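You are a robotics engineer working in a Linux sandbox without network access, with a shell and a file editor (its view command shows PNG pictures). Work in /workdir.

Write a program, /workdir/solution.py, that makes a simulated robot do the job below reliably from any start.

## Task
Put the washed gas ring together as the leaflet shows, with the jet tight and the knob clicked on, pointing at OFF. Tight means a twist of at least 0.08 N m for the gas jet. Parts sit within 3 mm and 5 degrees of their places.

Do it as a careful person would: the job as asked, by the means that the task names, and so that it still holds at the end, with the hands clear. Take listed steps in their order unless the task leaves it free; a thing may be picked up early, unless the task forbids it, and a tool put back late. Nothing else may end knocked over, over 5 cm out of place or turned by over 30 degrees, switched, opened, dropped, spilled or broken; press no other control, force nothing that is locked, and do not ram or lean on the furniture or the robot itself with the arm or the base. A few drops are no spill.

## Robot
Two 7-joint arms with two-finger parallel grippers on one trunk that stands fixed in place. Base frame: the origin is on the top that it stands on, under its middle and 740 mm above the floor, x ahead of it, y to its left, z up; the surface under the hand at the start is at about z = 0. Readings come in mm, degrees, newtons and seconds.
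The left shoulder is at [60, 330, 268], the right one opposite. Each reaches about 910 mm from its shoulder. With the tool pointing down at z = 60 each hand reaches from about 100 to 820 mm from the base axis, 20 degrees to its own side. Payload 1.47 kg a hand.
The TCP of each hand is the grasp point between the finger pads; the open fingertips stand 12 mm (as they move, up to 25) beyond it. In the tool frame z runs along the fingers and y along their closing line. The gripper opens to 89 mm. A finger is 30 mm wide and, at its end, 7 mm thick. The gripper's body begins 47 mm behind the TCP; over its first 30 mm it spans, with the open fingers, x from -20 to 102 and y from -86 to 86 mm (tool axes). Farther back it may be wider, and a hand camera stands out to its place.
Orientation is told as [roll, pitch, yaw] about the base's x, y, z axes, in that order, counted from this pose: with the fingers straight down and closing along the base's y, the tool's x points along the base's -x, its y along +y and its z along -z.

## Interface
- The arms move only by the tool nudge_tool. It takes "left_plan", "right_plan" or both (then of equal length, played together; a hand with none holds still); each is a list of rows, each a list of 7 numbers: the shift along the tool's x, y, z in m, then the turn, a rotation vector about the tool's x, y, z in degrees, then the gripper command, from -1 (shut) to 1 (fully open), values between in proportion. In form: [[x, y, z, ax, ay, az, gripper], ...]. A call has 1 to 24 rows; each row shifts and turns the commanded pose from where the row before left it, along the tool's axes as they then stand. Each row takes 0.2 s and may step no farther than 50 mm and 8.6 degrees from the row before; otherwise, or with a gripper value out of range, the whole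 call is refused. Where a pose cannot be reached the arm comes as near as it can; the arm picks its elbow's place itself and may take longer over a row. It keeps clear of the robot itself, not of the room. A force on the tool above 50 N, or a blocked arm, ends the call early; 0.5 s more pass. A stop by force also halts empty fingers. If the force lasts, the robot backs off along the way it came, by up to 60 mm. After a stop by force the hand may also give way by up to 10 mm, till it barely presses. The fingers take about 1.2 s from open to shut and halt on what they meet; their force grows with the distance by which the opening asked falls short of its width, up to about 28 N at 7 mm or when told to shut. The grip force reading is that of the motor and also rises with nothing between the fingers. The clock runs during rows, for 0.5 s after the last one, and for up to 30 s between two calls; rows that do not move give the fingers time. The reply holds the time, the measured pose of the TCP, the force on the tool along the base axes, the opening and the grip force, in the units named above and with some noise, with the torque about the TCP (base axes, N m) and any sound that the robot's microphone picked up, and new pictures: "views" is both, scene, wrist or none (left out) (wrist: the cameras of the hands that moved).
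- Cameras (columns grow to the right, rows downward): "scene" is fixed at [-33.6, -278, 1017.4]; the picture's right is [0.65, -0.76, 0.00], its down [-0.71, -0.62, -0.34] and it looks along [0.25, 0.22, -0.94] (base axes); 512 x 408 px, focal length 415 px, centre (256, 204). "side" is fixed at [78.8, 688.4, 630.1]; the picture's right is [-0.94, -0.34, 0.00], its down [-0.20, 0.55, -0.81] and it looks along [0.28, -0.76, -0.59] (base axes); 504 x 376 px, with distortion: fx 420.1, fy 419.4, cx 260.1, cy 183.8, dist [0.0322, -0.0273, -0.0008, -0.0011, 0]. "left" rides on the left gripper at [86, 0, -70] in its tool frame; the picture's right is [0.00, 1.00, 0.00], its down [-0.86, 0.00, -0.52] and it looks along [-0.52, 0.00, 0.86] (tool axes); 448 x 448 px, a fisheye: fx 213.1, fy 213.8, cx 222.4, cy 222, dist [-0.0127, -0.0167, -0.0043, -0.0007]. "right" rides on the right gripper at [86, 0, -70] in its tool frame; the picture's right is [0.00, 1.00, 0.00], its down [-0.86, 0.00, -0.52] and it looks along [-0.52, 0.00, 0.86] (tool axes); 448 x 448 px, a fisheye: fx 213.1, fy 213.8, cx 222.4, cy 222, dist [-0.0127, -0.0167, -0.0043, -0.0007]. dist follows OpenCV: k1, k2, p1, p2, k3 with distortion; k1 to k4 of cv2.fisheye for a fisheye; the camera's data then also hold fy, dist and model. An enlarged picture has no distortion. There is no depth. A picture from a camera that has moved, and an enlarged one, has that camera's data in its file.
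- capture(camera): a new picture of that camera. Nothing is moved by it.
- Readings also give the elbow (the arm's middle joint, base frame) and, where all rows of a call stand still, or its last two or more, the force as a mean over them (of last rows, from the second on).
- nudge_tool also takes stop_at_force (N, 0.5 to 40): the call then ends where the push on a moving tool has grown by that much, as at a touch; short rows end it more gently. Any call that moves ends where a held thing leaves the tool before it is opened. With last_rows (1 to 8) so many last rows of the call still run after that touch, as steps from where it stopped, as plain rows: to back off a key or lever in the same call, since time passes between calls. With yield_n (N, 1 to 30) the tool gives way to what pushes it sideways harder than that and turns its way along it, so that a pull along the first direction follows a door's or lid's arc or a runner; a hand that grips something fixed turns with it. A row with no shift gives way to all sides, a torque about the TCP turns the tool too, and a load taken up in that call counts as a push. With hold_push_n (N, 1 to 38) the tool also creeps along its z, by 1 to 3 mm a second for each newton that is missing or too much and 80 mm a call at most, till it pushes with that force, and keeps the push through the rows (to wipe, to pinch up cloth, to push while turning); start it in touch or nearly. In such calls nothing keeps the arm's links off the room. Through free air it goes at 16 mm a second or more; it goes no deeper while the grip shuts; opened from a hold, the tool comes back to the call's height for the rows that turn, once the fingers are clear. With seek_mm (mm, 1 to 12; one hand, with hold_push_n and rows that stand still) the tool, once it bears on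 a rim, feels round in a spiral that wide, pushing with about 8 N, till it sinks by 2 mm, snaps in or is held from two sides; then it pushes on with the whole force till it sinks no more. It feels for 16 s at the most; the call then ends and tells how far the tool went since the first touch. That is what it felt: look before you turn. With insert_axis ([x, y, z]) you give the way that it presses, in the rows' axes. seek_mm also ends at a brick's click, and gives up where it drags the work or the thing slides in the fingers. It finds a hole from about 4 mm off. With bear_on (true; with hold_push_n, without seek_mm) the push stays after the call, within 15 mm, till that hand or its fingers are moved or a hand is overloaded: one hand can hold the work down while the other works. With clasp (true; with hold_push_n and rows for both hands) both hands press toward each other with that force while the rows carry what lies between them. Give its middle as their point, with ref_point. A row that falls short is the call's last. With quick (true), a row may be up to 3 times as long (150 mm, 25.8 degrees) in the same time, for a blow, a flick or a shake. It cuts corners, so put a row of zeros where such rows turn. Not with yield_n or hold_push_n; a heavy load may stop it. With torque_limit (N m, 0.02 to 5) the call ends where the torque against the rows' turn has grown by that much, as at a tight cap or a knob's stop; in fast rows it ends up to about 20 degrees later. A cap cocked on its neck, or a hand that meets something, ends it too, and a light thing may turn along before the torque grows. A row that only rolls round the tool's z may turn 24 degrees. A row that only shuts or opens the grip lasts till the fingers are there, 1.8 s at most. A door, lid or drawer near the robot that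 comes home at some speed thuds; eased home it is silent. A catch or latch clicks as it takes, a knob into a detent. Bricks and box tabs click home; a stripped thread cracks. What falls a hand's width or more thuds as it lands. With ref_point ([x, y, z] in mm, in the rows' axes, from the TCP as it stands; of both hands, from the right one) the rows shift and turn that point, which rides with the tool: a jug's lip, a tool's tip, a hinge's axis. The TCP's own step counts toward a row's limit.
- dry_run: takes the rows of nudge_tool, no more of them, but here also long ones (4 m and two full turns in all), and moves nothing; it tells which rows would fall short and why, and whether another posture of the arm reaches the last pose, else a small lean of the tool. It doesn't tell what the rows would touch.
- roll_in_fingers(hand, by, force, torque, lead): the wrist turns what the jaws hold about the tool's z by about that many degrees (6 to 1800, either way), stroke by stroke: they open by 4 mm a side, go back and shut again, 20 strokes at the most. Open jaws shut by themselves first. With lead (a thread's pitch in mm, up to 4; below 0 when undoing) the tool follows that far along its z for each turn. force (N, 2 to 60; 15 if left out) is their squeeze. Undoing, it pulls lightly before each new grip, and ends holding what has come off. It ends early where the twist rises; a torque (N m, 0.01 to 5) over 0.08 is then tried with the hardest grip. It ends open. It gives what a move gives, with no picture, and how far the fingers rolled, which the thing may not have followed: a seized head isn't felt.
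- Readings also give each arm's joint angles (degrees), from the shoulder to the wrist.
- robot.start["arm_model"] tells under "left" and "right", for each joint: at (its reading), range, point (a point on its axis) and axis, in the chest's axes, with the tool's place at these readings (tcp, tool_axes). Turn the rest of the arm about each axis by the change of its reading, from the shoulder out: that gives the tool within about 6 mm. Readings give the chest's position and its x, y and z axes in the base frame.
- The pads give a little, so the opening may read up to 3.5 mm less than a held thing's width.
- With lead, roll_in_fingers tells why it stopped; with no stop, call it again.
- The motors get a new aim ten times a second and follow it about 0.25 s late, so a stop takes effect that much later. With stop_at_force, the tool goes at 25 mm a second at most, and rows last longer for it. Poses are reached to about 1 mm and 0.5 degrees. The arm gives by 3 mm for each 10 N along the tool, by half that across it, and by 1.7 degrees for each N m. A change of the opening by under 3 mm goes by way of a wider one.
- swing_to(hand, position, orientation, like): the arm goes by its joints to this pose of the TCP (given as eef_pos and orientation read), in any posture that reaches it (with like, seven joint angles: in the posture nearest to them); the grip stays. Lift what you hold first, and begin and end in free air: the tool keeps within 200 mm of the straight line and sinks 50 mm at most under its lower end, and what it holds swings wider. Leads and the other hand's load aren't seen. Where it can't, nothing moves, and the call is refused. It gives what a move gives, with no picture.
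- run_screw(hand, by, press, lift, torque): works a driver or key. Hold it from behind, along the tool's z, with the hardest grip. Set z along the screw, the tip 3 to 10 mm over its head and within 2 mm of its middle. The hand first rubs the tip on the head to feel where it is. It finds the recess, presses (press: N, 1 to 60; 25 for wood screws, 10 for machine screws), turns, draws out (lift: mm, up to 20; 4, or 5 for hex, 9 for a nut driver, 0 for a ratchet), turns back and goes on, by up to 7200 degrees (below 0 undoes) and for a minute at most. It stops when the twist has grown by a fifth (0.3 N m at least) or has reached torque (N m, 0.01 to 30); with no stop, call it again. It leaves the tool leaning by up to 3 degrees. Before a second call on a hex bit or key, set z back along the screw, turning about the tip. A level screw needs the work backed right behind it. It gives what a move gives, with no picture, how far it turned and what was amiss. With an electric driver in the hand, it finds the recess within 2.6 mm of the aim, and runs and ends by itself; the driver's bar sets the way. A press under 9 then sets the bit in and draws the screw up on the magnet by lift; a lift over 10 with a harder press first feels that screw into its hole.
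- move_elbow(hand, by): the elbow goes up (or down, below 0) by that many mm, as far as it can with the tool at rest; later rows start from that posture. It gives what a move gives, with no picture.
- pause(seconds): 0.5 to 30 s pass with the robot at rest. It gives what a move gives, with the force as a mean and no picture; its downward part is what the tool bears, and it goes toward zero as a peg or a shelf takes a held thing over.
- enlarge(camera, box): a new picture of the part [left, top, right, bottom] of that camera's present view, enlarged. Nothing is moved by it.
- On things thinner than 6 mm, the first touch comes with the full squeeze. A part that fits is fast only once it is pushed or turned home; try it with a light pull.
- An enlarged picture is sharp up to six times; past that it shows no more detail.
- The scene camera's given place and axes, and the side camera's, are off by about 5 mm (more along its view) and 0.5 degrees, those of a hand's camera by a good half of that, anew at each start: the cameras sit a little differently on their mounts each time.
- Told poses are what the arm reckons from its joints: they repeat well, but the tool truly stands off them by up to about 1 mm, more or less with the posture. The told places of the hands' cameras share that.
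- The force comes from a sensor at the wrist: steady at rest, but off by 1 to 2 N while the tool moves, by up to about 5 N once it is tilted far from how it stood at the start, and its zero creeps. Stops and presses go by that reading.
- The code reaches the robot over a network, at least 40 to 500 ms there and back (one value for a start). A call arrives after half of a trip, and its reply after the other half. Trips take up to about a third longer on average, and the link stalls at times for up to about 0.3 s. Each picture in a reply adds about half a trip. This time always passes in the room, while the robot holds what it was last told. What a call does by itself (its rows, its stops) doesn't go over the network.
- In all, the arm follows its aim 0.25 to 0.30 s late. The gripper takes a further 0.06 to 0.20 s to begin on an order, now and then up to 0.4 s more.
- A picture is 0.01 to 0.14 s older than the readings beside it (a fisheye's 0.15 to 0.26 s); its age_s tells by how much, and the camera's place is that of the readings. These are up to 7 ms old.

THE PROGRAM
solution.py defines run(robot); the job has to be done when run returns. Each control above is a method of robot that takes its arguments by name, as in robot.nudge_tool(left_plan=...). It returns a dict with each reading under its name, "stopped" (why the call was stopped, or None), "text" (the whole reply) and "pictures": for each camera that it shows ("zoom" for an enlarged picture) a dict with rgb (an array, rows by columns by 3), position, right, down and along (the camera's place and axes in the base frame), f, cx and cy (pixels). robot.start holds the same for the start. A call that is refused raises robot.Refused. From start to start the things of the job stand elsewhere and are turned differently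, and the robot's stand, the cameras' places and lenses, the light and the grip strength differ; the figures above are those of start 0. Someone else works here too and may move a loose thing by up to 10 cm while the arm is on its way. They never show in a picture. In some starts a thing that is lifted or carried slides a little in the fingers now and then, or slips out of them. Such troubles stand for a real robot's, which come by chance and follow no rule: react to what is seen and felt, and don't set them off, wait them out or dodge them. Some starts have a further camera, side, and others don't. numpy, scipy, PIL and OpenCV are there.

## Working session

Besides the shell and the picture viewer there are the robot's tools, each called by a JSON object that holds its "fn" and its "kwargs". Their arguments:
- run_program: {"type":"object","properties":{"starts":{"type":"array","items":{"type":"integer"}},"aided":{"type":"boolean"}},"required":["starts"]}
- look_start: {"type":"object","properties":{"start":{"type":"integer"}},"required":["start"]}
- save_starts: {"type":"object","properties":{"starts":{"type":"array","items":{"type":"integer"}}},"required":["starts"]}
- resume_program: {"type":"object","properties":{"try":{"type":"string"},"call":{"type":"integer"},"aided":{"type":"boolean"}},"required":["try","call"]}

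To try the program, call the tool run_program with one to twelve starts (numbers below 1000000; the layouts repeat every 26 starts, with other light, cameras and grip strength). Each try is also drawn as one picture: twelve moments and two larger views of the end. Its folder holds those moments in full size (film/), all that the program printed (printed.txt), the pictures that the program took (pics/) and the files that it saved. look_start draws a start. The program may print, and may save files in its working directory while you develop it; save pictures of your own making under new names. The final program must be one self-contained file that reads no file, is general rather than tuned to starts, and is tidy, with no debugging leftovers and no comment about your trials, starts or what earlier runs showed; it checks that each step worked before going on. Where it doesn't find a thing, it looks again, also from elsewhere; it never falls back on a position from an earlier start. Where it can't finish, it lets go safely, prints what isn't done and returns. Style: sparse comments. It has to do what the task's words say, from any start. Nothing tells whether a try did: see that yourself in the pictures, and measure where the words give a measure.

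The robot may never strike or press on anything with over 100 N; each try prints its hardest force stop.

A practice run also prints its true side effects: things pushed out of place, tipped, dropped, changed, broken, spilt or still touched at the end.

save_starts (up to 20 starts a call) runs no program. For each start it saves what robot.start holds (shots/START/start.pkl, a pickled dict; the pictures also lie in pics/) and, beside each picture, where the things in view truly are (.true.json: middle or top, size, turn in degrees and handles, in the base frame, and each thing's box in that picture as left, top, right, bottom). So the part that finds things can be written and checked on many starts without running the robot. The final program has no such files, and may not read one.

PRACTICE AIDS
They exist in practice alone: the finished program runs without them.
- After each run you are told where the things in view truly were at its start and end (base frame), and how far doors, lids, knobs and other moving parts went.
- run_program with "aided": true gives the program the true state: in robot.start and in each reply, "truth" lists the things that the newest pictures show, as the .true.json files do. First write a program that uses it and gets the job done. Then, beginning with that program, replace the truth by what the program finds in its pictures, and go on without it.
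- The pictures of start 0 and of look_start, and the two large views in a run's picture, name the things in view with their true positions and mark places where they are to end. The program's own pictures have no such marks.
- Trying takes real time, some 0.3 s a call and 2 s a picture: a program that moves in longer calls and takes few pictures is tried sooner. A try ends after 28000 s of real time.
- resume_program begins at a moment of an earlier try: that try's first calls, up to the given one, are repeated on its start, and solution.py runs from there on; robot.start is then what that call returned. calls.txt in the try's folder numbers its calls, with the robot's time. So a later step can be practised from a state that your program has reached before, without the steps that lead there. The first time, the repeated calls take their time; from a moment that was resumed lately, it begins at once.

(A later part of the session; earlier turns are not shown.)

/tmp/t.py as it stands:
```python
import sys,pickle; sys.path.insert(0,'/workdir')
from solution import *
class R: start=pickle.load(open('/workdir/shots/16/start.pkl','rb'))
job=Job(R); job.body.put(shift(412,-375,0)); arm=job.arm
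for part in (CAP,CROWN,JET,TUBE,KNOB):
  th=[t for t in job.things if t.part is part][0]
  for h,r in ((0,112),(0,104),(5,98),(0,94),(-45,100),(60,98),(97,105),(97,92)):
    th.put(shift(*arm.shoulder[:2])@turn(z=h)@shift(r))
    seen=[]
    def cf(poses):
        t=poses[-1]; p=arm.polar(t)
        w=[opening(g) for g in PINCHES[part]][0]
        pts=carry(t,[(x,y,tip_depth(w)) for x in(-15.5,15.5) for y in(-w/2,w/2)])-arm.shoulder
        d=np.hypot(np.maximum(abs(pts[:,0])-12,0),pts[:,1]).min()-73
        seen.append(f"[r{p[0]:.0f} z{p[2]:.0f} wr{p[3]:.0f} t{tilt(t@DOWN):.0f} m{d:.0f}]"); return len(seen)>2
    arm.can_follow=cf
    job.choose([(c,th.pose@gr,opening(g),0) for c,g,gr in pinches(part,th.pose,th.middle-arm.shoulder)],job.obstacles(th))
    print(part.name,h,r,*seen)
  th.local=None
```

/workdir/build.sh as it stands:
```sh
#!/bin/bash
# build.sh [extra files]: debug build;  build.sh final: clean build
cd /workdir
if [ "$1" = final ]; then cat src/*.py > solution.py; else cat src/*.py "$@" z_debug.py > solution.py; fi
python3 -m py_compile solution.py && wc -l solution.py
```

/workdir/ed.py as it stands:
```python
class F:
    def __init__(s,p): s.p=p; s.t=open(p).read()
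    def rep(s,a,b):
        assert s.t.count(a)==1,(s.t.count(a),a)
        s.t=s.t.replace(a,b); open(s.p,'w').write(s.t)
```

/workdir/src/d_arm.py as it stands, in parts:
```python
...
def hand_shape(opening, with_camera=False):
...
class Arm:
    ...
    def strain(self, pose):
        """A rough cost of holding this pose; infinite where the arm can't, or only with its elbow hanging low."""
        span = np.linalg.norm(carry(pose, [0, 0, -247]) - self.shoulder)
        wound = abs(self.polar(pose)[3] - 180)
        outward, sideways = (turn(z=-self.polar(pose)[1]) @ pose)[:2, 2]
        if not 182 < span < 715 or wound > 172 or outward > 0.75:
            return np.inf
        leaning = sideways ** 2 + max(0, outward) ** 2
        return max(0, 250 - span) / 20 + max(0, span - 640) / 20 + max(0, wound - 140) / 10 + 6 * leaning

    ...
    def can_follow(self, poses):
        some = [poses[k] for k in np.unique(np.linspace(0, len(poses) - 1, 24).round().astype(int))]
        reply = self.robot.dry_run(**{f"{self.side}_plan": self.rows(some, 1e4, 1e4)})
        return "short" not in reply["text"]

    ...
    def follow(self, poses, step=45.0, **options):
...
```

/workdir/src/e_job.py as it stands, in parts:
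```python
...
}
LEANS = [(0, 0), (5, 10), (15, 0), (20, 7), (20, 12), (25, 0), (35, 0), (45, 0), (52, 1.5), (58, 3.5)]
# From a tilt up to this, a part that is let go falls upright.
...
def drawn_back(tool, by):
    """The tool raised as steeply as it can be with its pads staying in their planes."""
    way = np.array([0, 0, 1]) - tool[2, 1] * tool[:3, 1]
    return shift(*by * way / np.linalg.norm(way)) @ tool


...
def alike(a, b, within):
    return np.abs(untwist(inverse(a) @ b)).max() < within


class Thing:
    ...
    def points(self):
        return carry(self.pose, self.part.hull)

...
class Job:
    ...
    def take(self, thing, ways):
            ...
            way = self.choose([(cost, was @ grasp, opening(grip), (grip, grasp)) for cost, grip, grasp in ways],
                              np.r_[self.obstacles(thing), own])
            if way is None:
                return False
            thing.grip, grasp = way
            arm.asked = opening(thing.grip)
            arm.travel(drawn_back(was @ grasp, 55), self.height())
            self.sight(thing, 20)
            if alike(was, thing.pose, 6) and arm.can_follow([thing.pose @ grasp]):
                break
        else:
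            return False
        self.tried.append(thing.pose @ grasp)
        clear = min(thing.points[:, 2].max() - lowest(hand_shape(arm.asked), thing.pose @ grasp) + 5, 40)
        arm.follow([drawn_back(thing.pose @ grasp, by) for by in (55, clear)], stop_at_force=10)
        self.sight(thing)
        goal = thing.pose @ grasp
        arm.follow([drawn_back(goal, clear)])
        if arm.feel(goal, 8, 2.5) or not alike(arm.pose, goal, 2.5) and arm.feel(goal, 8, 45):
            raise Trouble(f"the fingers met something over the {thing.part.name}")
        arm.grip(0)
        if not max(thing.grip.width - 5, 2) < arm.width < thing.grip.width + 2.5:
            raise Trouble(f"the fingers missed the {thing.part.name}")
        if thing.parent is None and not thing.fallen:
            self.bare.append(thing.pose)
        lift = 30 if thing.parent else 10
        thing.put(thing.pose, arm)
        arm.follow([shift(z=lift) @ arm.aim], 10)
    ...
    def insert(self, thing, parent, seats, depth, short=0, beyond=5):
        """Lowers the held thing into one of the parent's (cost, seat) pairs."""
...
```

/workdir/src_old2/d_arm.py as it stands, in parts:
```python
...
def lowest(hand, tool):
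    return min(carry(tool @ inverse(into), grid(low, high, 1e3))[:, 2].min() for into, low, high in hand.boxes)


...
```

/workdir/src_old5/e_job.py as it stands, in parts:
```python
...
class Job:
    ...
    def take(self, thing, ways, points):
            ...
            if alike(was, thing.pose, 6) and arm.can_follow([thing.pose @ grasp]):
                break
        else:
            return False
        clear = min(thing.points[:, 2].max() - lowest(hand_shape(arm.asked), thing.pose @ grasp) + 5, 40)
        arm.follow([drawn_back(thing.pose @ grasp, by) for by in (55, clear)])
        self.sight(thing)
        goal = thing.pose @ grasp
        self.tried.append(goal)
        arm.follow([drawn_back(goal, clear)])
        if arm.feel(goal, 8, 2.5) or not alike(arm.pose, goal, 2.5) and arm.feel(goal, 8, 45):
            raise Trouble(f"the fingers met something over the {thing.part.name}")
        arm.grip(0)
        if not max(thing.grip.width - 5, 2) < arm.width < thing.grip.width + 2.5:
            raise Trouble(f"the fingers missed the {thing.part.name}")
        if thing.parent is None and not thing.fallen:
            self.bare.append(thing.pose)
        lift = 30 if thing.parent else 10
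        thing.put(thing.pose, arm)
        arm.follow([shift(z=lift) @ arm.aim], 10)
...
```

```bash
cd /workdir && python3 - <<'E'
import sys; sys.path.insert(0,'/workdir')
from ed import F
F('src/e_job.py').rep("(15, 0), (20, 7), (20, 12), (25, 0), (35, 0)","(15, 0), (17, 7), (17, 12), (25, 0), (35, 0)")
F('src/d_arm.py').rep("if not 182 < span < 715 or","if not 178 < span < 715 or")
F('src/e_job.py').rep('''            if alike(was, thing.pose, 6) and arm.can_follow([thing.pose @ grasp]):
                break
''','''            goal = thing.pose @ grasp
            if alike(was, thing.pose, 6) and np.isfinite(arm.strain(goal)) and arm.can_follow([goal]):
                break
''')
F('src/e_job.py').rep('''        self.tried.append(thing.pose @ grasp)
        clear = min(thing.points[:, 2].max() - lowest(hand_shape(arm.asked), thing.pose @ grasp) + 5, 40)
        arm.follow([drawn_back(thing.pose @ grasp, by) for by in (55, clear)], stop_at_force=10)
''','''        self.tried.append(goal)
        clear = min(thing.points[:, 2].max() - lowest(hand_shape(arm.asked), goal) + 5, 40)
        arm.follow([drawn_back(goal, by) for by in (55, clear)], stop_at_force=10)
''')
E
./build.sh final && python3 /tmp/t.py | grep " 0 \| 5 "; sed -n '405,470p' runs/046_start322/log.txt | grep -v "aim:\|FIT\|choose" | sed 's/  */ /g; s/right hand would fall short://; s/(1 is at the shoulder)//; s/another posture of the arm reaches the last pose/AP/; s/right hand out of reach, approached as far as the arm can/OOR/; s/the arm would meet the robot.s body/BODY/' | cut -c1-230 | awk '/dry_run/{n++; if(n>4) next} {print}'
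```

```text
1651 solution.py
flame cap 0 112 [r121 z30 wr180 t17 m21] [r121 z30 wr194 t17 m12] [r120 z30 wr208 t17 m4]
flame cap 0 104 [r113 z30 wr194 t17 m5] [r113 z30 wr180 t17 m13] [r116 z29 wr153 t17 m1]
flame cap 5 98 [r107 z30 wr180 t17 m7] [r111 z29 wr193 t17 m4] [r111 z29 wr167 t17 m4]
flame cap 0 94 [r107 z29 wr193 t17 m0] [r108 z29 wr180 t17 m9] [r107 z29 wr167 t17 m0]
inner crown 0 112 [r121 z29 wr180 t17 m20] [r121 z29 wr194 t17 m12] [r120 z29 wr208 t17 m4]
inner crown 0 104 [r113 z29 wr194 t17 m4] [r113 z29 wr180 t17 m13] [r116 z27 wr153 t17 m2]
inner crown 5 98 [r107 z29 wr180 t17 m7] [r112 z27 wr193 t17 m4]
inner crown 0 94 [r108 z27 wr193 t17 m-0] [r108 z27 wr180 t17 m8] [r108 z27 wr167 t17 m-0]
gas jet 0 112 [r114 z30 wr180 t15 m9] [r122 z32 wr180 t17 m16] [r121 z32 wr194 t17 m12]
gas jet 0 104 [r114 z32 wr180 t17 m8] [r118 z32 wr193 t17 m9] [r117 z30 wr154 t17 m6]
gas jet 5 98 [r113 z32 wr180 t17 m7] [r112 z30 wr193 t17 m3] [r112 z30 wr167 t17 m3]
gas jet 0 94 [r109 z30 wr180 t17 m3]
mixing tube 0 112 [r114 z41 wr180 t15 m11] [r122 z41 wr180 t17 m17] [r114 z32 wr180 t15 m11]
mixing tube 0 104 [r114 z41 wr180 t17 m9] [r118 z41 wr193 t17 m9] [r114 z34 wr180 t17 m9]
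mixing tube 5 98 [r113 z41 wr180 t17 m8] [r113 z34 wr180 t17 m8] [r112 z34 wr193 t17 m3]
mixing tube 0 94 [r109 z41 wr180 t17 m5] [r109 z34 wr180 t17 m5] [r108 z34 wr167 t17 m-1]
gas knob 0 112 [r114 z39 wr180 t15 m12] [r122 z39 wr180 t17 m18] [r114 z27 wr180 t15 m11]
gas knob 0 104 [r114 z39 wr180 t17 m10] [r113 z28 wr194 t17 m4]
gas knob 5 98 [r113 z39 wr180 t17 m9] [r108 z28 wr180 t17 m4]
gas knob 0 94 [r109 z39 wr180 t17 m6]
[211 283.0] dry_run right  row 6, 7, 8 (row 6: BODY; short by 18.0 mm and 0.0 degrees; no clear posture reaches the last pose from here)
[212 283.0] dry_run right  row 6, 7, 8 (row 6: BODY; short by 12.0 mm and 0.0 degrees; no clear posture reaches the last pose from here)
[213 283.0] dry_run right  row 6, 7, 8 (row 6: BODY; short by 21.0 mm and 0.0 degrees; no clear posture reaches the last pose from here)
[214 283.0] dry_run right  row 7, 8 (row 7: BODY; short by 25.0 mm and 0.0 degrees; no clear posture reaches the last pose from here; it does with the tool turned by [-10.0, 22.0, -18.0] degrees ab
[217 283.0] nudge_tool r 24 [ 246.3 -245.7 171. ] [ 1.5 31. 99.7] F [-0.7 0.5 1. ] T [ 0. -0.11 0.07] w 30.1 E 382 | 
[218 300.9] nudge_tool r 15 [ 165.9 -316.7 104.6] [-0.2 45.3 21.2] F [0.5 1.2 1.5] T [-0.08 -0.09 0.13] w 30.1 E 544 | OOR: row 14 (row 14: BODY; short by 12.0 mm and 0.0 degrees)
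[219 305.2] nudge_tool r 2 [ 165.9 -316.8 104.6] [-0.2 45.2 21.2] F [0.6 1. 1.3] T [-0.08 -0.06 0.1 ] w 30.1 E 544 | OOR: row 1 (row 1: BODY; short by 12.0 mm and 0.0 degrees)
[220 306.3] move_elbow r 0 {'hand': 'right', 'by': 300} [ 165.5 -316.5 104.6] [-0.1 45.2 21.3] F [0.6 0.9 1.2] T [-0.06 -0.04 0.09] w 30.1 E 559 | OOR: row 1
[222 307.9] nudge_tool r 4 [ 165.9 -316.9 195.3] [ 0. 45.1 21.4] F [0.6 1. 1.1] T [-0.07 -0.04 0.09] w 30.1 E 539 | 
[222 310.2] > swing [ 165.82 -316.77 195. 25. -133.09 10.36]
[222 310.2] ! TROUBLE in swing the right arm cannot reach its aim
[222 310.2] ! TROUBLE in take the right arm cannot reach its aim
[222 310.2] ! TROUBLE in bring_out the right arm cannot reach its aim
[222 310.2] > back_off gas jet[ 159.56 -319.21 0. 0. 0. -0.01] False
[223 310.2] nudge_tool r 3 [ 165. -316.9 225.1] [ 0.1 45.1 21.5] F [0.5 1. 1.1] T [-0.08 -0.05 0.1 ] w 30.1 E 533 | 
[224 312.1] move_elbow r 0 {'hand': 'right', 'by': 300} [ 164.8 -316.9 224.9] [ 0.1 45.2 21.5] F [0.5 0.7 1.2] T [-0.04 -0.05 0.08] w 30.1 E 540 | OOR: row 1
[224 313.5] < back_off gas jet[ 159.56 -319.21 0. 0. 0. -0.01] = None
[224 313.5] > search ['gas jet']
[224 313.5] > hand_views [ 159.56 -319.21]
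[226 313.5] nudge_tool r 24 [ 272. -384.7 249.8] [ 0.1 -0.1 149.9] F [0.1 0.3 0.5] T [-0.05 0.01 0.01] w 88.9 E 430 | 
[227 319.5] nudge_tool r 1 [ 272. -384.7 249.8] [ 0.2 0. 149.9] F [0.1 0.2 0.7] T [-0.03 0.01 0.01] w 88.9 E 430 | 
[228 320.7] < hand_views = .
[228 320.7] > recognise gas jet[ 159.56 -319.21 0. 0. 0. -0.01] .
[228 320.7] spot gas jet [(0.7, [158.0, -317.0, 0.0, -0.0]), (0.39, [166.0, -321.0, 0.0, -0.0])]
[228 320.7] < recognise gas jet[ 157.74 -317.37 0. 0. 0. -0. ] = True
[228 320.7] < search = None
[229 320.7] move_elbow r 0 {'hand': 'right', 'by': 300} [ 272.2 -384.4 250.1] [ 0.2 0.1 149.8] F [0. 0. 0.5] T [-0.01 -0.02 0.01] w 88.9 E 475 | OOR: row 1
[229 323.0] > take gas jet[ 157.74 -317.37 0. 0. 0. -0. ] .
[229 323.0] < take gas jet[ 157.74 -317.37 0. 0. 0. -0. ] = False
[229 323.0] > bring_out gas jet[ 157.74 -317.37 0. 0. 0. -0. ]
[230 323.0] move_elbow r 0 {'hand': 'right', 'by': 300} [ 272.3 -384.6 250. ] [ 0.2 0.2 149.8] F [0.3 0. 0.3] T [-0.01 0.04 0. ] w 88.9 E 480 | OOR: row 1
[230 324.4] > take gas jet[ 157.74 -317.37 0. 0. 0. -0. ] .
[239 324.4] nudge_tool r 24 [ 175.1 -312.9 133.8] [ 0. 44.8 22.5] F [1. 1.2 1.6] T [-0.07 -0.05 0.1 ] w 29.0 E 538 | stops so far: 1 stopped in row 24 (right hand): the arm was blocked (arm near the robot's body); the commanded po
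[239 337.6] ! TROUBLE in take the right arm was stopped (stopped in row 24 (right hand): the arm was blocked (arm near the robot's body); the commanded pose is now the measured one)
[239 337.6] ! TROUBLE in bring_out the right arm was stopped (stopped in row 24 (right hand): the arm was blocked (arm near the robot's body); the commanded pose is now the measured one)
[239 337.6] > back_off gas jet[ 157.74 -317.37 0. 0. 0. -0. ] False
[240 337.6] nudge_tool r 3 [ 176. -313.3 163.6] [ 0. 44.7 22.5] F [0.6 0.8 1.1] T [-0.06 -0.03 0.07] w 29.0 E 528 | stops so far: 1
[241 339.1] move_elbow r 0 {'hand': 'right', 'by': 300} [ 175.3 -312.6 164.3] [ 0.2 44.9 22.6] F [0.4 1. 1. ] T [-0.08 -0.05 0.1 ] w 29.0 E 554 | OOR: row 1 stops so far: 1
```

```bash
cd /workdir && ./build.sh
```

```text
1935 solution.py
```

{"fn": "run_program", "kwargs": {"starts": [344,348,352,363,345,342,338,343,350,360,315,332]}}

```text
start 344: the program ran to its end; ended at 724 s after 416 calls; force stops 0; side effects: none; picture: runs/048_start344/film.png
truly, at the start (base frame, mm): spill dish middle [422.0, -135.0, 10.0], turned -97.0 degrees; mixing tube middle [265.0, -220.0, 15.0], turned 151.0 degrees; burner head middle [457.0, -564.0, 12.0], turned -85.0 degrees; flame ring middle [243.0, -75.0, 6.0], turned -179.0 degrees; ring cover middle [310.0, -567.0, 7.0], turned -97.0 degrees; inner crown middle [187.0, -443.0, 8.0], turned -147.0 degrees; flame cap middle [87.0, -594.0, 8.0], turned 127.0 degrees; pot support middle [274.0, -689.0, 47.0], turned -87.0 degrees; pot support middle [320.0, -687.0, 47.0], turned -87.0 degrees; pot support middle [366.0, -685.0, 47.0], turned -87.0 degrees; pot support middle [412.0, -682.0, 47.0], turned -87.0 degrees; gas jet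 middle [164.0, -330.0, 10.0], turned -76.0 degrees; gas knob middle [158.0, -259.0, 13.0], turned 76.0 degrees; top nut middle [130.0, -837.0, 9.0], turned -90.0 degrees; white mill head middle [218.0, -823.0, 17.0], turned -90.0 degrees; foil-wrapped potato middle [343.0, 54.0, 24.0], turned 12.0 degrees
truly, at the end (base frame, mm): spill dish middle [413.0, -375.0, 68.0], turned -126.0 degrees; mixing tube middle [413.0, -376.0, 79.0], turned 151.0 degrees; burner head middle [413.0, -376.0, 86.0], turned -70.0 degrees; flame ring middle [413.0, -376.0, 93.0], turned 166.0 degrees; ring cover middle [413.0, -375.0, 101.0], turned -67.0 degrees; inner crown middle [412.0, -375.0, 100.0], turned -115.0 degrees; flame cap middle [413.0, -375.0, 110.0], turned -143.0 degrees; pot support middle [363.0, -423.0, 93.0], turned -133.0 degrees; pot support middle [364.0, -327.0, 92.0], turned 135.0 degrees; pot support middle [460.0, -423.0, 92.0], turned -45.0 degrees; pot support middle [460.0, -327.0, 92.0], turned 45.0 degrees; gas jet middle [412.0, -375.0, 74.0], turned -135.0 degrees; gas knob middle [300.0, -375.0, 73.0], turned -90.0 degrees; top nut middle [130.0, -837.0, 9.0], turned -90.0 degrees; white mill head middle [218.0, -823.0, 17.0], turned -90.0 degrees; salt grinding ring middle [113.0, -917.0, 8.0], turned -90.0 degrees
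The gas ring is together.

start 348: the program ran to its end; ended at 749 s after 466 calls; force stops 0; side effects: none; picture: runs/048_start348/film.png
truly, at the start (base frame, mm): spill dish middle [441.0, -132.0, 10.0], turned -88.0 degrees; mixing tube middle [109.0, -464.0, 15.0], turned -40.0 degrees; burner head middle [466.0, -554.0, 12.0], turned -93.0 degrees; flame ring middle [283.0, -69.0, 6.0], turned 111.0 degrees; ring cover middle [111.0, -572.0, 7.0], turned 174.0 degrees; inner crown middle [219.0, -380.0, 8.0], turned -75.0 degrees; flame cap middle [221.0, -559.0, 8.0], turned 172.0 degrees; pot support middle [275.0, -665.0, 47.0], turned -92.0 degrees; pot support middle [321.0, -667.0, 47.0], turned -92.0 degrees; pot support middle [367.0, -668.0, 47.0], turned -92.0 degrees; pot support middle [413.0, -669.0, 47.0], turned -92.0 degrees; gas jet middle [158.0, -320.0, 10.0], turned 103.0 degrees; gas knob middle [202.0, -212.0, 13.0], turned -110.0 degrees; top nut middle [130.0, -837.0, 9.0], turned -90.0 degrees; white mill head middle [218.0, -823.0, 17.0], turned -90.0 degrees; foil-wrapped potato middle [343.0, 54.0, 24.0], turned 12.0 degrees
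truly, at the end (base frame, mm): spill dish middle [413.0, -375.0, 68.0], turned -117.0 degrees; mixing tube middle [412.0, -376.0, 79.0], turned -15.0 degrees; burner head middle [413.0, -376.0, 86.0], turned -93.0 degrees; flame ring middle [413.0, -375.0, 93.0], turned 97.0 degrees; ring cover middle [412.0, -375.0, 101.0], turned -99.0 degrees; inner crown middle [413.0, -376.0, 100.0], turned -2.0 degrees; flame cap middle [413.0, -375.0, 110.0], turned -129.0 degrees; pot support middle [364.0, -423.0, 92.0], turned -135.0 degrees; pot support middle [364.0, -327.0, 92.0], turned 135.0 degrees; pot support middle [460.0, -423.0, 92.0], turned -45.0 degrees; pot support middle [460.0, -327.0, 92.0], turned 45.0 degrees; gas jet middle [412.0, -375.0, 74.0], turned -9.0 degrees; gas knob middle [300.0, -375.0, 73.0], turned -90.0 degrees; top nut middle [130.0, -837.0, 9.0], turned -90.0 degrees; white mill head middle [218.0, -823.0, 17.0], turned -90.0 degrees; blue roasting pan middle [380.0, 365.0, 26.0], turned -90.0 degrees
The gas ring is together.

start 352: the program ran to its end; ended at 850 s after 415 calls; force stops 0; side effects: none; picture: runs/048_start352/film.png
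truly, at the start (base frame, mm): spill dish middle [391.0, 231.0, 10.0], turned -94.0 degrees; mixing tube middle [160.0, -68.0, 15.0], turned -53.0 degrees; burner head middle [381.0, -208.0, 12.0], turned -85.0 degrees; flame ring middle [215.0, 163.0, 6.0], turned 156.0 degrees; ring cover middle [227.0, -209.0, 7.0], turned -101.0 degrees; inner crown middle [97.0, -22.0, 8.0], turned 98.0 degrees; flame cap middle [47.0, -226.0, 8.0], turned 120.0 degrees; pot support middle [201.0, -338.0, 47.0], turned -87.0 degrees; pot support middle [247.0, -335.0, 47.0], turned -87.0 degrees; pot support middle [293.0, -333.0, 47.0], turned -87.0 degrees; pot support middle [339.0, -330.0, 47.0], turned -87.0 degrees; gas jet middle [53.0, 93.0, 10.0], turned -125.0 degrees; gas knob middle [133.0, 46.0, 13.0], turned 68.0 degrees; gas ring body middle [352.0, -25.0, 38.0], turned -90.0 degrees; blue draining holder middle [270.0, -337.0, 16.0], turned -87.0 degrees; leaflet middle [584.0, -25.0, 133.0], turned -90.0 degrees
truly, at the end (base frame, mm): spill dish middle [361.0, -25.0, 68.0], turned -94.0 degrees; mixing tube middle [160.0, -68.0, 15.0], turned -53.0 degrees; burner head middle [381.0, -208.0, 12.0], turned -85.0 degrees; flame ring middle [215.0, 163.0, 6.0], turned 156.0 degrees; ring cover middle [227.0, -209.0, 7.0], turned -101.0 degrees; inner crown middle [97.0, -22.0, 8.0], turned 98.0 degrees; flame cap middle [47.0, -226.0, 8.0], turned 120.0 degrees; pot support middle [201.0, -338.0, 47.0], turned -87.0 degrees; pot support middle [247.0, -335.0, 47.0], turned -87.0 degrees; pot support middle [293.0, -333.0, 47.0], turned -87.0 degrees; pot support middle [339.0, -330.0, 47.0], turned -87.0 degrees; gas jet middle [-28.0, 97.0, 10.0],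 turned -120.0 degrees; gas knob middle [133.0, 46.0, 13.0], turned 68.0 degrees; mill spindle middle [138.0, -647.0, 88.0], turned -90.0 degrees; foil-wrapped potato middle [293.0, 490.0, 24.0], turned 6.0 degrees; blue roasting pan middle [330.0, 715.0, 26.0], turned -90.0 degrees
Stopped: cannot find the gas jet. Not fitted: gas jet, mixing tube, burner head, flame ring, ring cover, inner crown, flame cap, pot support, pot support, pot support, pot support, gas knob

start 363: the program ran to its end; ended at 777 s after 428 calls; force stops 0; side effects: none; picture: runs/048_start363/film.png
truly, at the start (base frame, mm): spill dish middle [444.0, -99.0, 10.0], turned -176.0 degrees; mixing tube middle [234.0, -476.0, 15.0], turned -176.0 degrees; burner head middle [412.0, -561.0, 12.0], turned -97.0 degrees; flame ring middle [287.0, -116.0, 6.0], turned -178.0 degrees; ring cover middle [272.0, -572.0, 7.0], turned -95.0 degrees; inner crown middle [163.0, -379.0, 8.0], turned -31.0 degrees; flame cap middle [119.0, -600.0, 8.0], turned -77.0 degrees; pot support middle [269.0, -679.0, 47.0], turned -90.0 degrees; pot support middle [315.0, -679.0, 47.0], turned -90.0 degrees; pot support middle [361.0, -679.0, 47.0], turned -90.0 degrees; pot support middle [407.0, -679.0, 47.0], turned -90.0 degrees; gas jet middle [142.0, -266.0, 10.0], turned 50.0 degrees; gas knob middle [225.0, -232.0, 13.0], turned 26.0 degrees; foil-wrapped potato middle [343.0, 54.0, 24.0], turned 12.0 degrees; potato rack middle [508.0, 97.0, 28.0], turned -90.0 degrees; foil-wrapped potato middle [343.0, 140.0, 24.0], turned 6.0 degrees
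truly, at the end (base frame, mm): spill dish middle [413.0, -375.0, 68.0], turned 140.0 degrees; mixing tube middle [413.0, -375.0, 79.0], turned -131.0 degrees; burner head middle [413.0, -375.0, 86.0], turned -82.0 degrees; flame ring middle [412.0, -374.0, 93.0], turned 152.0 degrees; ring cover middle [412.0, -374.0, 101.0], turned -33.0 degrees; inner crown middle [413.0, -375.0, 100.0], turned 12.0 degrees; flame cap middle [412.0, -375.0, 110.0], turned -32.0 degrees; pot support middle [365.0, -423.0, 92.0], turned -135.0 degrees; pot support middle [364.0, -327.0, 92.0], turned 135.0 degrees; pot support middle [460.0, -422.0, 92.0], turned -45.0 degrees; pot support middle [460.0, -327.0, 92.0], turned 45.0 degrees; gas jet middle [412.0, -375.0, 74.0], turned -39.0 degrees; gas knob middle [300.0, -375.0, 73.0], turned -90.0 degrees; top nut middle [130.0, -837.0, 9.0], turned -90.0 degrees; white mill head middle [218.0, -823.0, 17.0], turned -90.0 degrees; salt grinding ring middle [113.0, -917.0, 8.0], turned -90.0 degrees
The gas ring is together.

start 345: the program ran to its end; ended at 779 s after 433 calls; force stops 0; side effects: none; picture: runs/048_start345/film.png
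truly, at the start (base frame, mm): spill dish middle [434.0, 183.0, 10.0], turned 75.0 degrees; mixing tube middle [222.0, -35.0, 15.0], turned 65.0 degrees; burner head middle [458.0, -261.0, 12.0], turned -100.0 degrees; flame ring middle [276.0, 196.0, 6.0], turned 89.0 degrees; ring cover middle [317.0, -266.0, 7.0], turned -93.0 degrees; inner crown middle [169.0, -351.0, 8.0], turned 146.0 degrees; flame cap middle [105.0, -129.0, 8.0], turned -102.0 degrees; pot support middle [306.0, -382.0, 47.0], turned -86.0 degrees; pot support middle [352.0, -379.0, 47.0], turned -86.0 degrees; pot support middle [398.0, -375.0, 47.0], turned -86.0 degrees; pot support middle [444.0, -372.0, 47.0], turned -86.0 degrees; gas jet middle [263.0, 87.0, 10.0], turned 148.0 degrees; gas knob middle [178.0, 128.0, 13.0], turned -134.0 degrees; gas ring body middle [402.0, -75.0, 38.0], turned -90.0 degrees; leaflet middle [634.0, -75.0, 133.0], turned -90.0 degrees; foil-wrapped potato middle [343.0, 354.0, 24.0], turned 12.0 degrees
truly, at the end (base frame, mm): spill dish middle [412.0, -75.0, 68.0], turned 60.0 degrees; mixing tube middle [412.0, -75.0, 79.0], turned 35.0 degrees; burner head middle [412.0, -75.0, 86.0], turned -69.0 degrees; flame ring middle [412.0, -75.0, 93.0], turned 43.0 degrees; ring cover middle [413.0, -75.0, 101.0], turned -64.0 degrees; inner crown middle [412.0, -75.0, 100.0], turned 175.0 degrees; flame cap middle [412.0, -75.0, 110.0], turned -162.0 degrees; pot support middle [364.0, -123.0, 93.0], turned -135.0 degrees; pot support middle [364.0, -27.0, 92.0], turned 135.0 degrees; pot support middle [460.0, -123.0, 92.0], turned -45.0 degrees; pot support middle [460.0, -27.0, 92.0], turned 45.0 degrees; gas jet middle [412.0, -75.0, 74.0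], turned 128.0 degrees; gas knob middle [300.0, -75.0, 73.0], turned -90.0 degrees; blue roasting pan middle [380.0, 665.0, 26.0], turned -90.0 degrees; mill spindle middle [188.0, -697.0, 88.0], turned -90.0 degrees; foil-wrapped potato middle [343.0, 440.0, 24.0], turned 6.0 degrees
The gas ring is together.

start 342: the program ran to its end; ended at 645 s after 385 calls; force stops 0; side effects: none; picture: runs/048_start342/film.png
truly, at the start (base frame, mm): spill dish middle [440.0, 154.0, 10.0], turned -98.0 degrees; mixing tube middle [94.0, -231.0, 15.0], turned -29.0 degrees; burner head middle [457.0, -255.0, 12.0], turned -82.0 degrees; flame ring middle [264.0, 213.0, 6.0], turned 160.0 degrees; ring cover middle [316.0, -265.0, 7.0], turned -90.0 degrees; inner crown middle [140.0, -145.0, 8.0], turned -24.0 degrees; flame cap middle [193.0, -36.0, 8.0], turned 158.0 degrees; pot support middle [246.0, -376.0, 47.0], turned -87.0 degrees; pot support middle [292.0, -374.0, 47.0], turned -87.0 degrees; pot support middle [338.0, -372.0, 47.0], turned -87.0 degrees; pot support middle [384.0, -369.0, 47.0], turned -87.0 degrees; gas jet middle [172.0, 50.0, 10.0], turned -151.0 degrees; gas knob middle [103.0, 82.0, 13.0], turned 40.0 degrees; gas ring body middle [402.0, -75.0, 38.0], turned -90.0 degrees; leaflet middle [634.0, -75.0, 133.0], turned -90.0 degrees; blue draining holder middle [315.0, -376.0, 16.0], turned -87.0 degrees
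truly, at the end (base frame, mm): spill dish middle [412.0, -74.0, 68.0], turned -111.0 degrees; mixing tube middle [413.0, -75.0, 79.0], turned -43.0 degrees; burner head middle [413.0, -75.0, 86.0], turned -52.0 degrees; flame ring middle [413.0, -75.0, 93.0], turned 116.0 degrees; ring cover middle [413.0, -74.0, 101.0], turned -75.0 degrees; inner crown middle [412.0, -74.0, 100.0], turned -100.0 degrees; flame cap middle [412.0, -74.0, 110.0], turned 127.0 degrees; pot support middle [364.0, -123.0, 93.0], turned -135.0 degrees; pot support middle [364.0, -27.0, 92.0], turned 135.0 degrees; pot support middle [460.0, -123.0, 92.0], turned -45.0 degrees; pot support middle [460.0, -27.0, 92.0], turned 45.0 degrees; gas jet middle [412.0, -75.0, 74.0], turned 179.0 degrees; gas knob middle [300.0, -75.0, 73.0], turned -90.0 degrees; blue roasting pan middle [380.0, 665.0, 26.0], turned -90.0 degrees; mill spindle middle [188.0, -697.0, 88.0], turned -90.0 degrees; foil-wrapped potato middle [343.0, 440.0, 24.0], turned 6.0 degrees
The gas ring is together.

start 338: the program ran to its end; ended at 956 s after 503 calls; force stops 0; side effects: none; picture: runs/048_start338/film.png
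truly, at the start (base frame, mm): spill dish middle [453.0, 150.0, 10.0], turned -88.0 degrees; mixing tube middle [257.0, 91.0, 15.0], turned -151.0 degrees; burner head middle [466.0, -260.0, 12.0], turned -86.0 degrees; flame ring middle [267.0, 232.0, 6.0], turned -88.0 degrees; ring cover middle [316.0, -265.0, 7.0], turned -90.0 degrees; inner crown middle [229.0, -367.0, 8.0], turned 1.0 degrees; flame cap middle [123.0, -212.0, 8.0], turned 114.0 degrees; pot support middle [296.0, -389.0, 47.0], turned -85.0 degrees; pot support middle [342.0, -385.0, 47.0], turned -85.0 degrees; pot support middle [387.0, -381.0, 47.0], turned -85.0 degrees; pot support middle [433.0, -377.0, 47.0], turned -85.0 degrees; gas jet middle [215.0, 7.0, 10.0], turned -77.0 degrees; gas knob middle [103.0, 8.0, 13.0], turned 134.0 degrees; gas ring body middle [402.0, -75.0, 38.0], turned -90.0 degrees; blue draining holder middle [365.0, -387.0, 16.0], turned -85.0 degrees; leaflet middle [640.0, -92.0, 133.0], turned -90.0 degrees
truly, at the end (base frame, mm): spill dish middle [413.0, -75.0, 68.0], turned -177.0 degrees; mixing tube middle [413.0, -74.0, 79.0], turned 165.0 degrees; burner head middle [413.0, -74.0, 86.0], turned -59.0 degrees; flame ring middle [414.0, -74.0, 93.0], turned -132.0 degrees; ring cover middle [413.0, -74.0, 101.0], turned -60.0 degrees; inner crown middle [412.0, -75.0, 100.0], turned 83.0 degrees; flame cap middle [412.0, -74.0, 110.0], turned 86.0 degrees; pot support middle [364.0, -123.0, 93.0], turned -135.0 degrees; pot support middle [364.0, -27.0, 92.0], turned 135.0 degrees; pot support middle [460.0, -123.0, 92.0], turned -45.0 degrees; pot support middle [460.0, -27.0, 92.0], turned 45.0 degrees; gas jet middle [412.0, -75.0, 74.0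], turned -106.0 degrees; gas knob middle [300.0, -75.0, 73.0], turned -90.0 degrees; blue roasting pan middle [380.0, 665.0, 26.0], turned -90.0 degrees; mill spindle middle [188.0, -697.0, 88.0], turned -90.0 degrees; foil-wrapped potato middle [343.0, 440.0, 24.0], turned 6.0 degrees
The gas ring is together.

start 343: the program ran to its end; ended at 649 s after 371 calls; force stops 0; side effects: none; picture: runs/048_start343/film.png
truly, at the start (base frame, mm): spill dish middle [435.0, 213.0, 10.0], turned 87.0 degrees; mixing tube middle [244.0, -225.0, 15.0], turned -145.0 degrees; burner head middle [577.0, -330.0, 12.0], turned 76.0 degrees; flame ring middle [266.0, 229.0, 6.0], turned -155.0 degrees; ring cover middle [343.0, -206.0, 7.0], turned -84.0 degrees; inner crown middle [125.0, -134.0, 8.0], turned 59.0 degrees; flame cap middle [205.0, 85.0, 8.0], turned -28.0 degrees; pot support middle [180.0, -338.0, 47.0], turned -91.0 degrees; pot support middle [226.0, -339.0, 47.0], turned -91.0 degrees; pot support middle [272.0, -340.0, 47.0], turned -91.0 degrees; pot support middle [318.0, -340.0, 47.0], turned -91.0 degrees; gas jet middle [182.0, 21.0, 10.0], turned 65.0 degrees; gas knob middle [117.0, 145.0, 13.0], turned -19.0 degrees; gas ring body middle [402.0, -25.0, 38.0], turned -90.0 degrees; leaflet middle [634.0, -25.0, 133.0], turned -90.0 degrees; foil-wrapped potato middle [343.0, 404.0, 24.0], turned 12.0 degrees
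truly, at the end (base frame, mm): spill dish middle [412.0, -25.0, 68.0], turned 72.0 degrees; mixing tube middle [412.0, -25.0, 79.0], turned -131.0 degrees; burner head middle [412.0, -25.0, 86.0], turned 121.0 degrees; flame ring middle [412.0, -25.0, 93.0], turned 174.0 degrees; ring cover middle [413.0, -25.0, 101.0], turned -69.0 degrees; inner crown middle [412.0, -25.0, 100.0], turned 48.0 degrees; flame cap middle [412.0, -25.0, 110.0], turned -73.0 degrees; pot support middle [364.0, -73.0, 92.0], turned -135.0 degrees; pot support middle [364.0, 23.0, 92.0], turned 135.0 degrees; pot support middle [460.0, -73.0, 92.0], turned -45.0 degrees; pot support middle [460.0, 23.0, 92.0], turned 45.0 degrees; gas jet middle [412.0, -25.0, 74.0], turned 34.0 degrees; gas knob middle [300.0, -25.0, 73.0], turned -90.0 degrees; foil-wrapped potato middle [343.0, 490.0, 24.0], turned 6.0 degrees; mill spindle middle [188.0, -647.0, 88.0], turned -90.0 degrees; blue roasting pan middle [380.0, 715.0, 26.0], turned -90.0 degrees
The gas ring is together.

start 350: the program ran to its end; ended at 968 s after 506 calls; force stops 0; side effects: none; picture: runs/048_start350/film.png
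truly, at the start (base frame, mm): spill dish middle [359.0, 269.0, 10.0], turned 102.0 degrees; mixing tube middle [156.0, -218.0, 15.0], turned -123.0 degrees; burner head middle [399.0, -206.0, 12.0], turned -83.0 degrees; flame ring middle [198.0, 211.0, 6.0], turned -100.0 degrees; ring cover middle [257.0, -204.0, 7.0], turned 174.0 degrees; inner crown middle [140.0, 46.0, 8.0], turned -71.0 degrees; flame cap middle [66.0, -179.0, 8.0], turned 94.0 degrees; pot support middle [172.0, -317.0, 47.0], turned -99.0 degrees; pot support middle [218.0, -324.0, 47.0], turned -99.0 degrees; pot support middle [263.0, -331.0, 47.0], turned -99.0 degrees; pot support middle [309.0, -338.0, 47.0], turned -99.0 degrees; gas jet middle [156.0, 112.0, 10.0], turned 41.0 degrees; gas knob middle [28.0, 120.0, 13.0], turned 136.0 degrees; foil-wrapped potato middle [293.0, 404.0, 24.0], turned 12.0 degrees; gas ring body middle [352.0, -25.0, 38.0], turned -90.0 degrees; potato rack middle [458.0, 447.0, 28.0], turned -90.0 degrees
truly, at the end (base frame, mm): spill dish middle [361.0, -25.0, 68.0], turned 87.0 degrees; mixing tube middle [362.0, -25.0, 79.0], turned -133.0 degrees; burner head middle [362.0, -25.0, 86.0], turned -53.0 degrees; flame ring middle [362.0, -25.0, 93.0], turned -130.0 degrees; ring cover middle [362.0, -25.0, 101.0], turned -170.0 degrees; inner crown middle [362.0, -25.0, 100.0], turned -100.0 degrees; flame cap middle [362.0, -25.0, 110.0], turned 64.0 degrees; pot support middle [314.0, -73.0, 92.0], turned -135.0 degrees; pot support middle [314.0, 23.0, 92.0], turned 135.0 degrees; pot support middle [410.0, -73.0, 92.0], turned -45.0 degrees; pot support middle [410.0, 23.0, 92.0], turned 45.0 degrees; gas jet middle [362.0, -25.0, 74.0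], turned 12.0 degrees; gas knob middle [250.0, -25.0, 73.0], turned -90.0 degrees; mill spindle middle [138.0, -647.0, 88.0], turned -90.0 degrees; foil-wrapped potato middle [293.0, 490.0, 24.0], turned 6.0 degrees; blue roasting pan middle [330.0, 715.0, 26.0], turned -90.0 degrees
The gas ring is together.

start 360: the program ran to its end; ended at 759 s after 398 calls; force stops 0; side effects: none; picture: runs/048_start360/film.png
truly, at the start (base frame, mm): spill dish middle [365.0, 220.0, 10.0], turned 158.0 degrees; mixing tube middle [83.0, 138.0, 15.0], turned 113.0 degrees; burner head middle [377.0, -223.0, 12.0], turned -97.0 degrees; flame ring middle [203.0, 246.0, 6.0], turned -173.0 degrees; ring cover middle [248.0, -219.0, 7.0], turned -89.0 degrees; inner crown middle [81.0, -63.0, 8.0], turned 91.0 degrees; flame cap middle [106.0, -205.0, 8.0], turned 169.0 degrees; pot support middle [207.0, -329.0, 47.0], turned -93.0 degrees; pot support middle [253.0, -331.0, 47.0], turned -93.0 degrees; pot support middle [299.0, -333.0, 47.0], turned -93.0 degrees; pot support middle [345.0, -335.0, 47.0], turned -93.0 degrees; gas jet middle [223.0, 128.0, 10.0], turned 127.0 degrees; gas knob middle [164.0, 134.0, 13.0], turned -14.0 degrees; leaflet middle [584.0, -25.0, 133.0], turned -90.0 degrees; gas ring body middle [352.0, -25.0, 38.0], turned -90.0 degrees; blue draining holder middle [276.0, -336.0, 16.0], turned -93.0 degrees
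truly, at the end (base frame, mm): spill dish middle [363.0, -24.0, 68.0], turned -142.0 degrees; mixing tube middle [363.0, -25.0, 79.0], turned 53.0 degrees; burner head middle [362.0, -25.0, 86.0], turned -67.0 degrees; flame ring middle [362.0, -25.0, 93.0], turned 142.0 degrees; ring cover middle [362.0, -25.0, 101.0], turned -74.0 degrees; inner crown middle [362.0, -25.0, 100.0], turned 61.0 degrees; flame cap middle [363.0, -25.0, 110.0], turned 155.0 degrees; pot support middle [314.0, -73.0, 92.0], turned -135.0 degrees; pot support middle [314.0, 23.0, 92.0], turned 135.0 degrees; pot support middle [410.0, -73.0, 92.0], turned -45.0 degrees; pot support middle [410.0, 23.0, 92.0], turned 45.0 degrees; gas jet middle [362.0, -25.0, 74.0], turned 78.0 degrees; gas knob middle [250.0, -25.0, 73.0], turned -90.0 degrees; mill spindle middle [138.0, -647.0, 88.0], turned -90.0 degrees; foil-wrapped potato middle [293.0, 490.0, 24.0], turned 6.0 degrees; blue roasting pan middle [330.0, 715.0, 26.0], turned -90.0 degrees
The gas ring is together.

start 315: the program ran to its end; ended at 659 s after 391 calls; force stops 0; side effects: none; picture: runs/048_start315/film.png
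truly, at the start (base frame, mm): spill dish middle [430.0, 206.0, 10.0], turned -25.0 degrees; mixing tube middle [175.0, 40.0, 15.0], turned -29.0 degrees; burner head middle [539.0, -366.0, 12.0], turned 165.0 degrees; flame ring middle [243.0, 222.0, 6.0], turned -107.0 degrees; ring cover middle [328.0, -265.0, 7.0], turned -77.0 degrees; inner crown middle [178.0, -310.0, 8.0], turned -11.0 degrees; flame cap middle [210.0, -161.0, 8.0], turned -84.0 degrees; pot support middle [251.0, -389.0, 47.0], turned -87.0 degrees; pot support middle [297.0, -386.0, 47.0], turned -87.0 degrees; pot support middle [343.0, -384.0, 47.0], turned -87.0 degrees; pot support middle [389.0, -381.0, 47.0], turned -87.0 degrees; gas jet middle [179.0, -45.0, 10.0], turned 59.0 degrees; gas knob middle [296.0, 70.0, 13.0], turned 13.0 degrees; gas ring body middle [402.0, -75.0, 38.0], turned -90.0 degrees; leaflet middle [634.0, -75.0, 133.0], turned -90.0 degrees; foil-wrapped potato middle [343.0, 354.0, 24.0], turned 12.0 degrees
truly, at the end (base frame, mm): spill dish middle [412.0, -75.0, 68.0], turned -39.0 degrees; mixing tube middle [413.0, -75.0, 79.0], turned -73.0 degrees; burner head middle [412.0, -75.0, 86.0], turned -152.0 degrees; flame ring middle [412.0, -75.0, 93.0], turned -151.0 degrees; ring cover middle [413.0, -75.0, 101.0], turned -46.0 degrees; inner crown middle [412.0, -75.0, 100.0], turned 4.0 degrees; flame cap middle [413.0, -75.0, 110.0], turned -99.0 degrees; pot support middle [364.0, -123.0, 92.0], turned -135.0 degrees; pot support middle [364.0, -27.0, 92.0], turned 135.0 degrees; pot support middle [460.0, -123.0, 92.0], turned -45.0 degrees; pot support middle [460.0, -27.0, 92.0], turned 45.0 degrees; gas jet middle [412.0, -75.0, 74.0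], turned 28.0 degrees; gas knob middle [300.0, -75.0, 73.0], turned -90.0 degrees; blue roasting pan middle [380.0, 665.0, 26.0], turned -90.0 degrees; mill spindle middle [188.0, -697.0, 88.0], turned -90.0 degrees; foil-wrapped potato middle [343.0, 440.0, 24.0], turned 6.0 degrees
The gas ring is together.

start 332: the program ran to its end; ended at 755 s after 423 calls; force stops 0; side effects: none; picture: runs/048_start332/film.png
truly, at the start (base frame, mm): spill dish middle [428.0, 50.0, 10.0], turned -159.0 degrees; mixing tube middle [205.0, -103.0, 15.0], turned 41.0 degrees; burner head middle [434.0, -354.0, 12.0], turned -87.0 degrees; flame ring middle [216.0, 144.0, 6.0], turned -91.0 degrees; ring cover middle [268.0, -362.0, 7.0], turned -84.0 degrees; inner crown middle [148.0, -399.0, 8.0], turned -147.0 degrees; flame cap middle [195.0, -195.0, 8.0], turned 42.0 degrees; pot support middle [280.0, -491.0, 47.0], turned -82.0 degrees; pot support middle [325.0, -484.0, 47.0], turned -82.0 degrees; pot support middle [371.0, -478.0, 47.0], turned -82.0 degrees; pot support middle [416.0, -471.0, 47.0], turned -82.0 degrees; gas jet middle [155.0, -118.0, 10.0], turned 37.0 degrees; gas knob middle [290.0, -19.0, 13.0], turned -56.0 degrees; clear mill barrel middle [328.0, -703.0, 35.0], turned -90.0 degrees; mill spindle middle [188.0, -797.0, 88.0], turned -90.0 degrees; white mill foot middle [203.0, -710.0, 15.0], turned -90.0 degrees
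truly, at the end (base frame, mm): spill dish middle [413.0, -174.0, 68.0], turned 125.0 degrees; mixing tube middle [413.0, -175.0, 79.0], turned 26.0 degrees; burner head middle [413.0, -175.0, 86.0], turned -60.0 degrees; flame ring middle [413.0, -175.0, 93.0], turned -151.0 degrees; ring cover middle [413.0, -175.0, 101.0], turned -54.0 degrees; inner crown middle [413.0, -175.0, 100.0], turned -101.0 degrees; flame cap middle [413.0, -174.0, 110.0], turned 27.0 degrees; pot support middle [364.0, -223.0, 92.0], turned -135.0 degrees; pot support middle [364.0, -127.0, 92.0], turned 135.0 degrees; pot support middle [460.0, -223.0, 92.0], turned -45.0 degrees; pot support middle [460.0, -127.0, 92.0], turned 45.0 degrees; gas jet middle [412.0, -175.0, 74.0], turned 6.0 degrees; gas knob middle [300.0, -175.0, 73.0], turned -90.0 degrees; blue roasting pan middle [380.0, 565.0, 26.0], turned -90.0 degrees; salt grinding ring middle [113.0, -717.0, 8.0], turned -90.0 degrees; mill spindle middle [188.0, -797.0, 88.0], turned -90.0 degrees
The gas ring is together.
```

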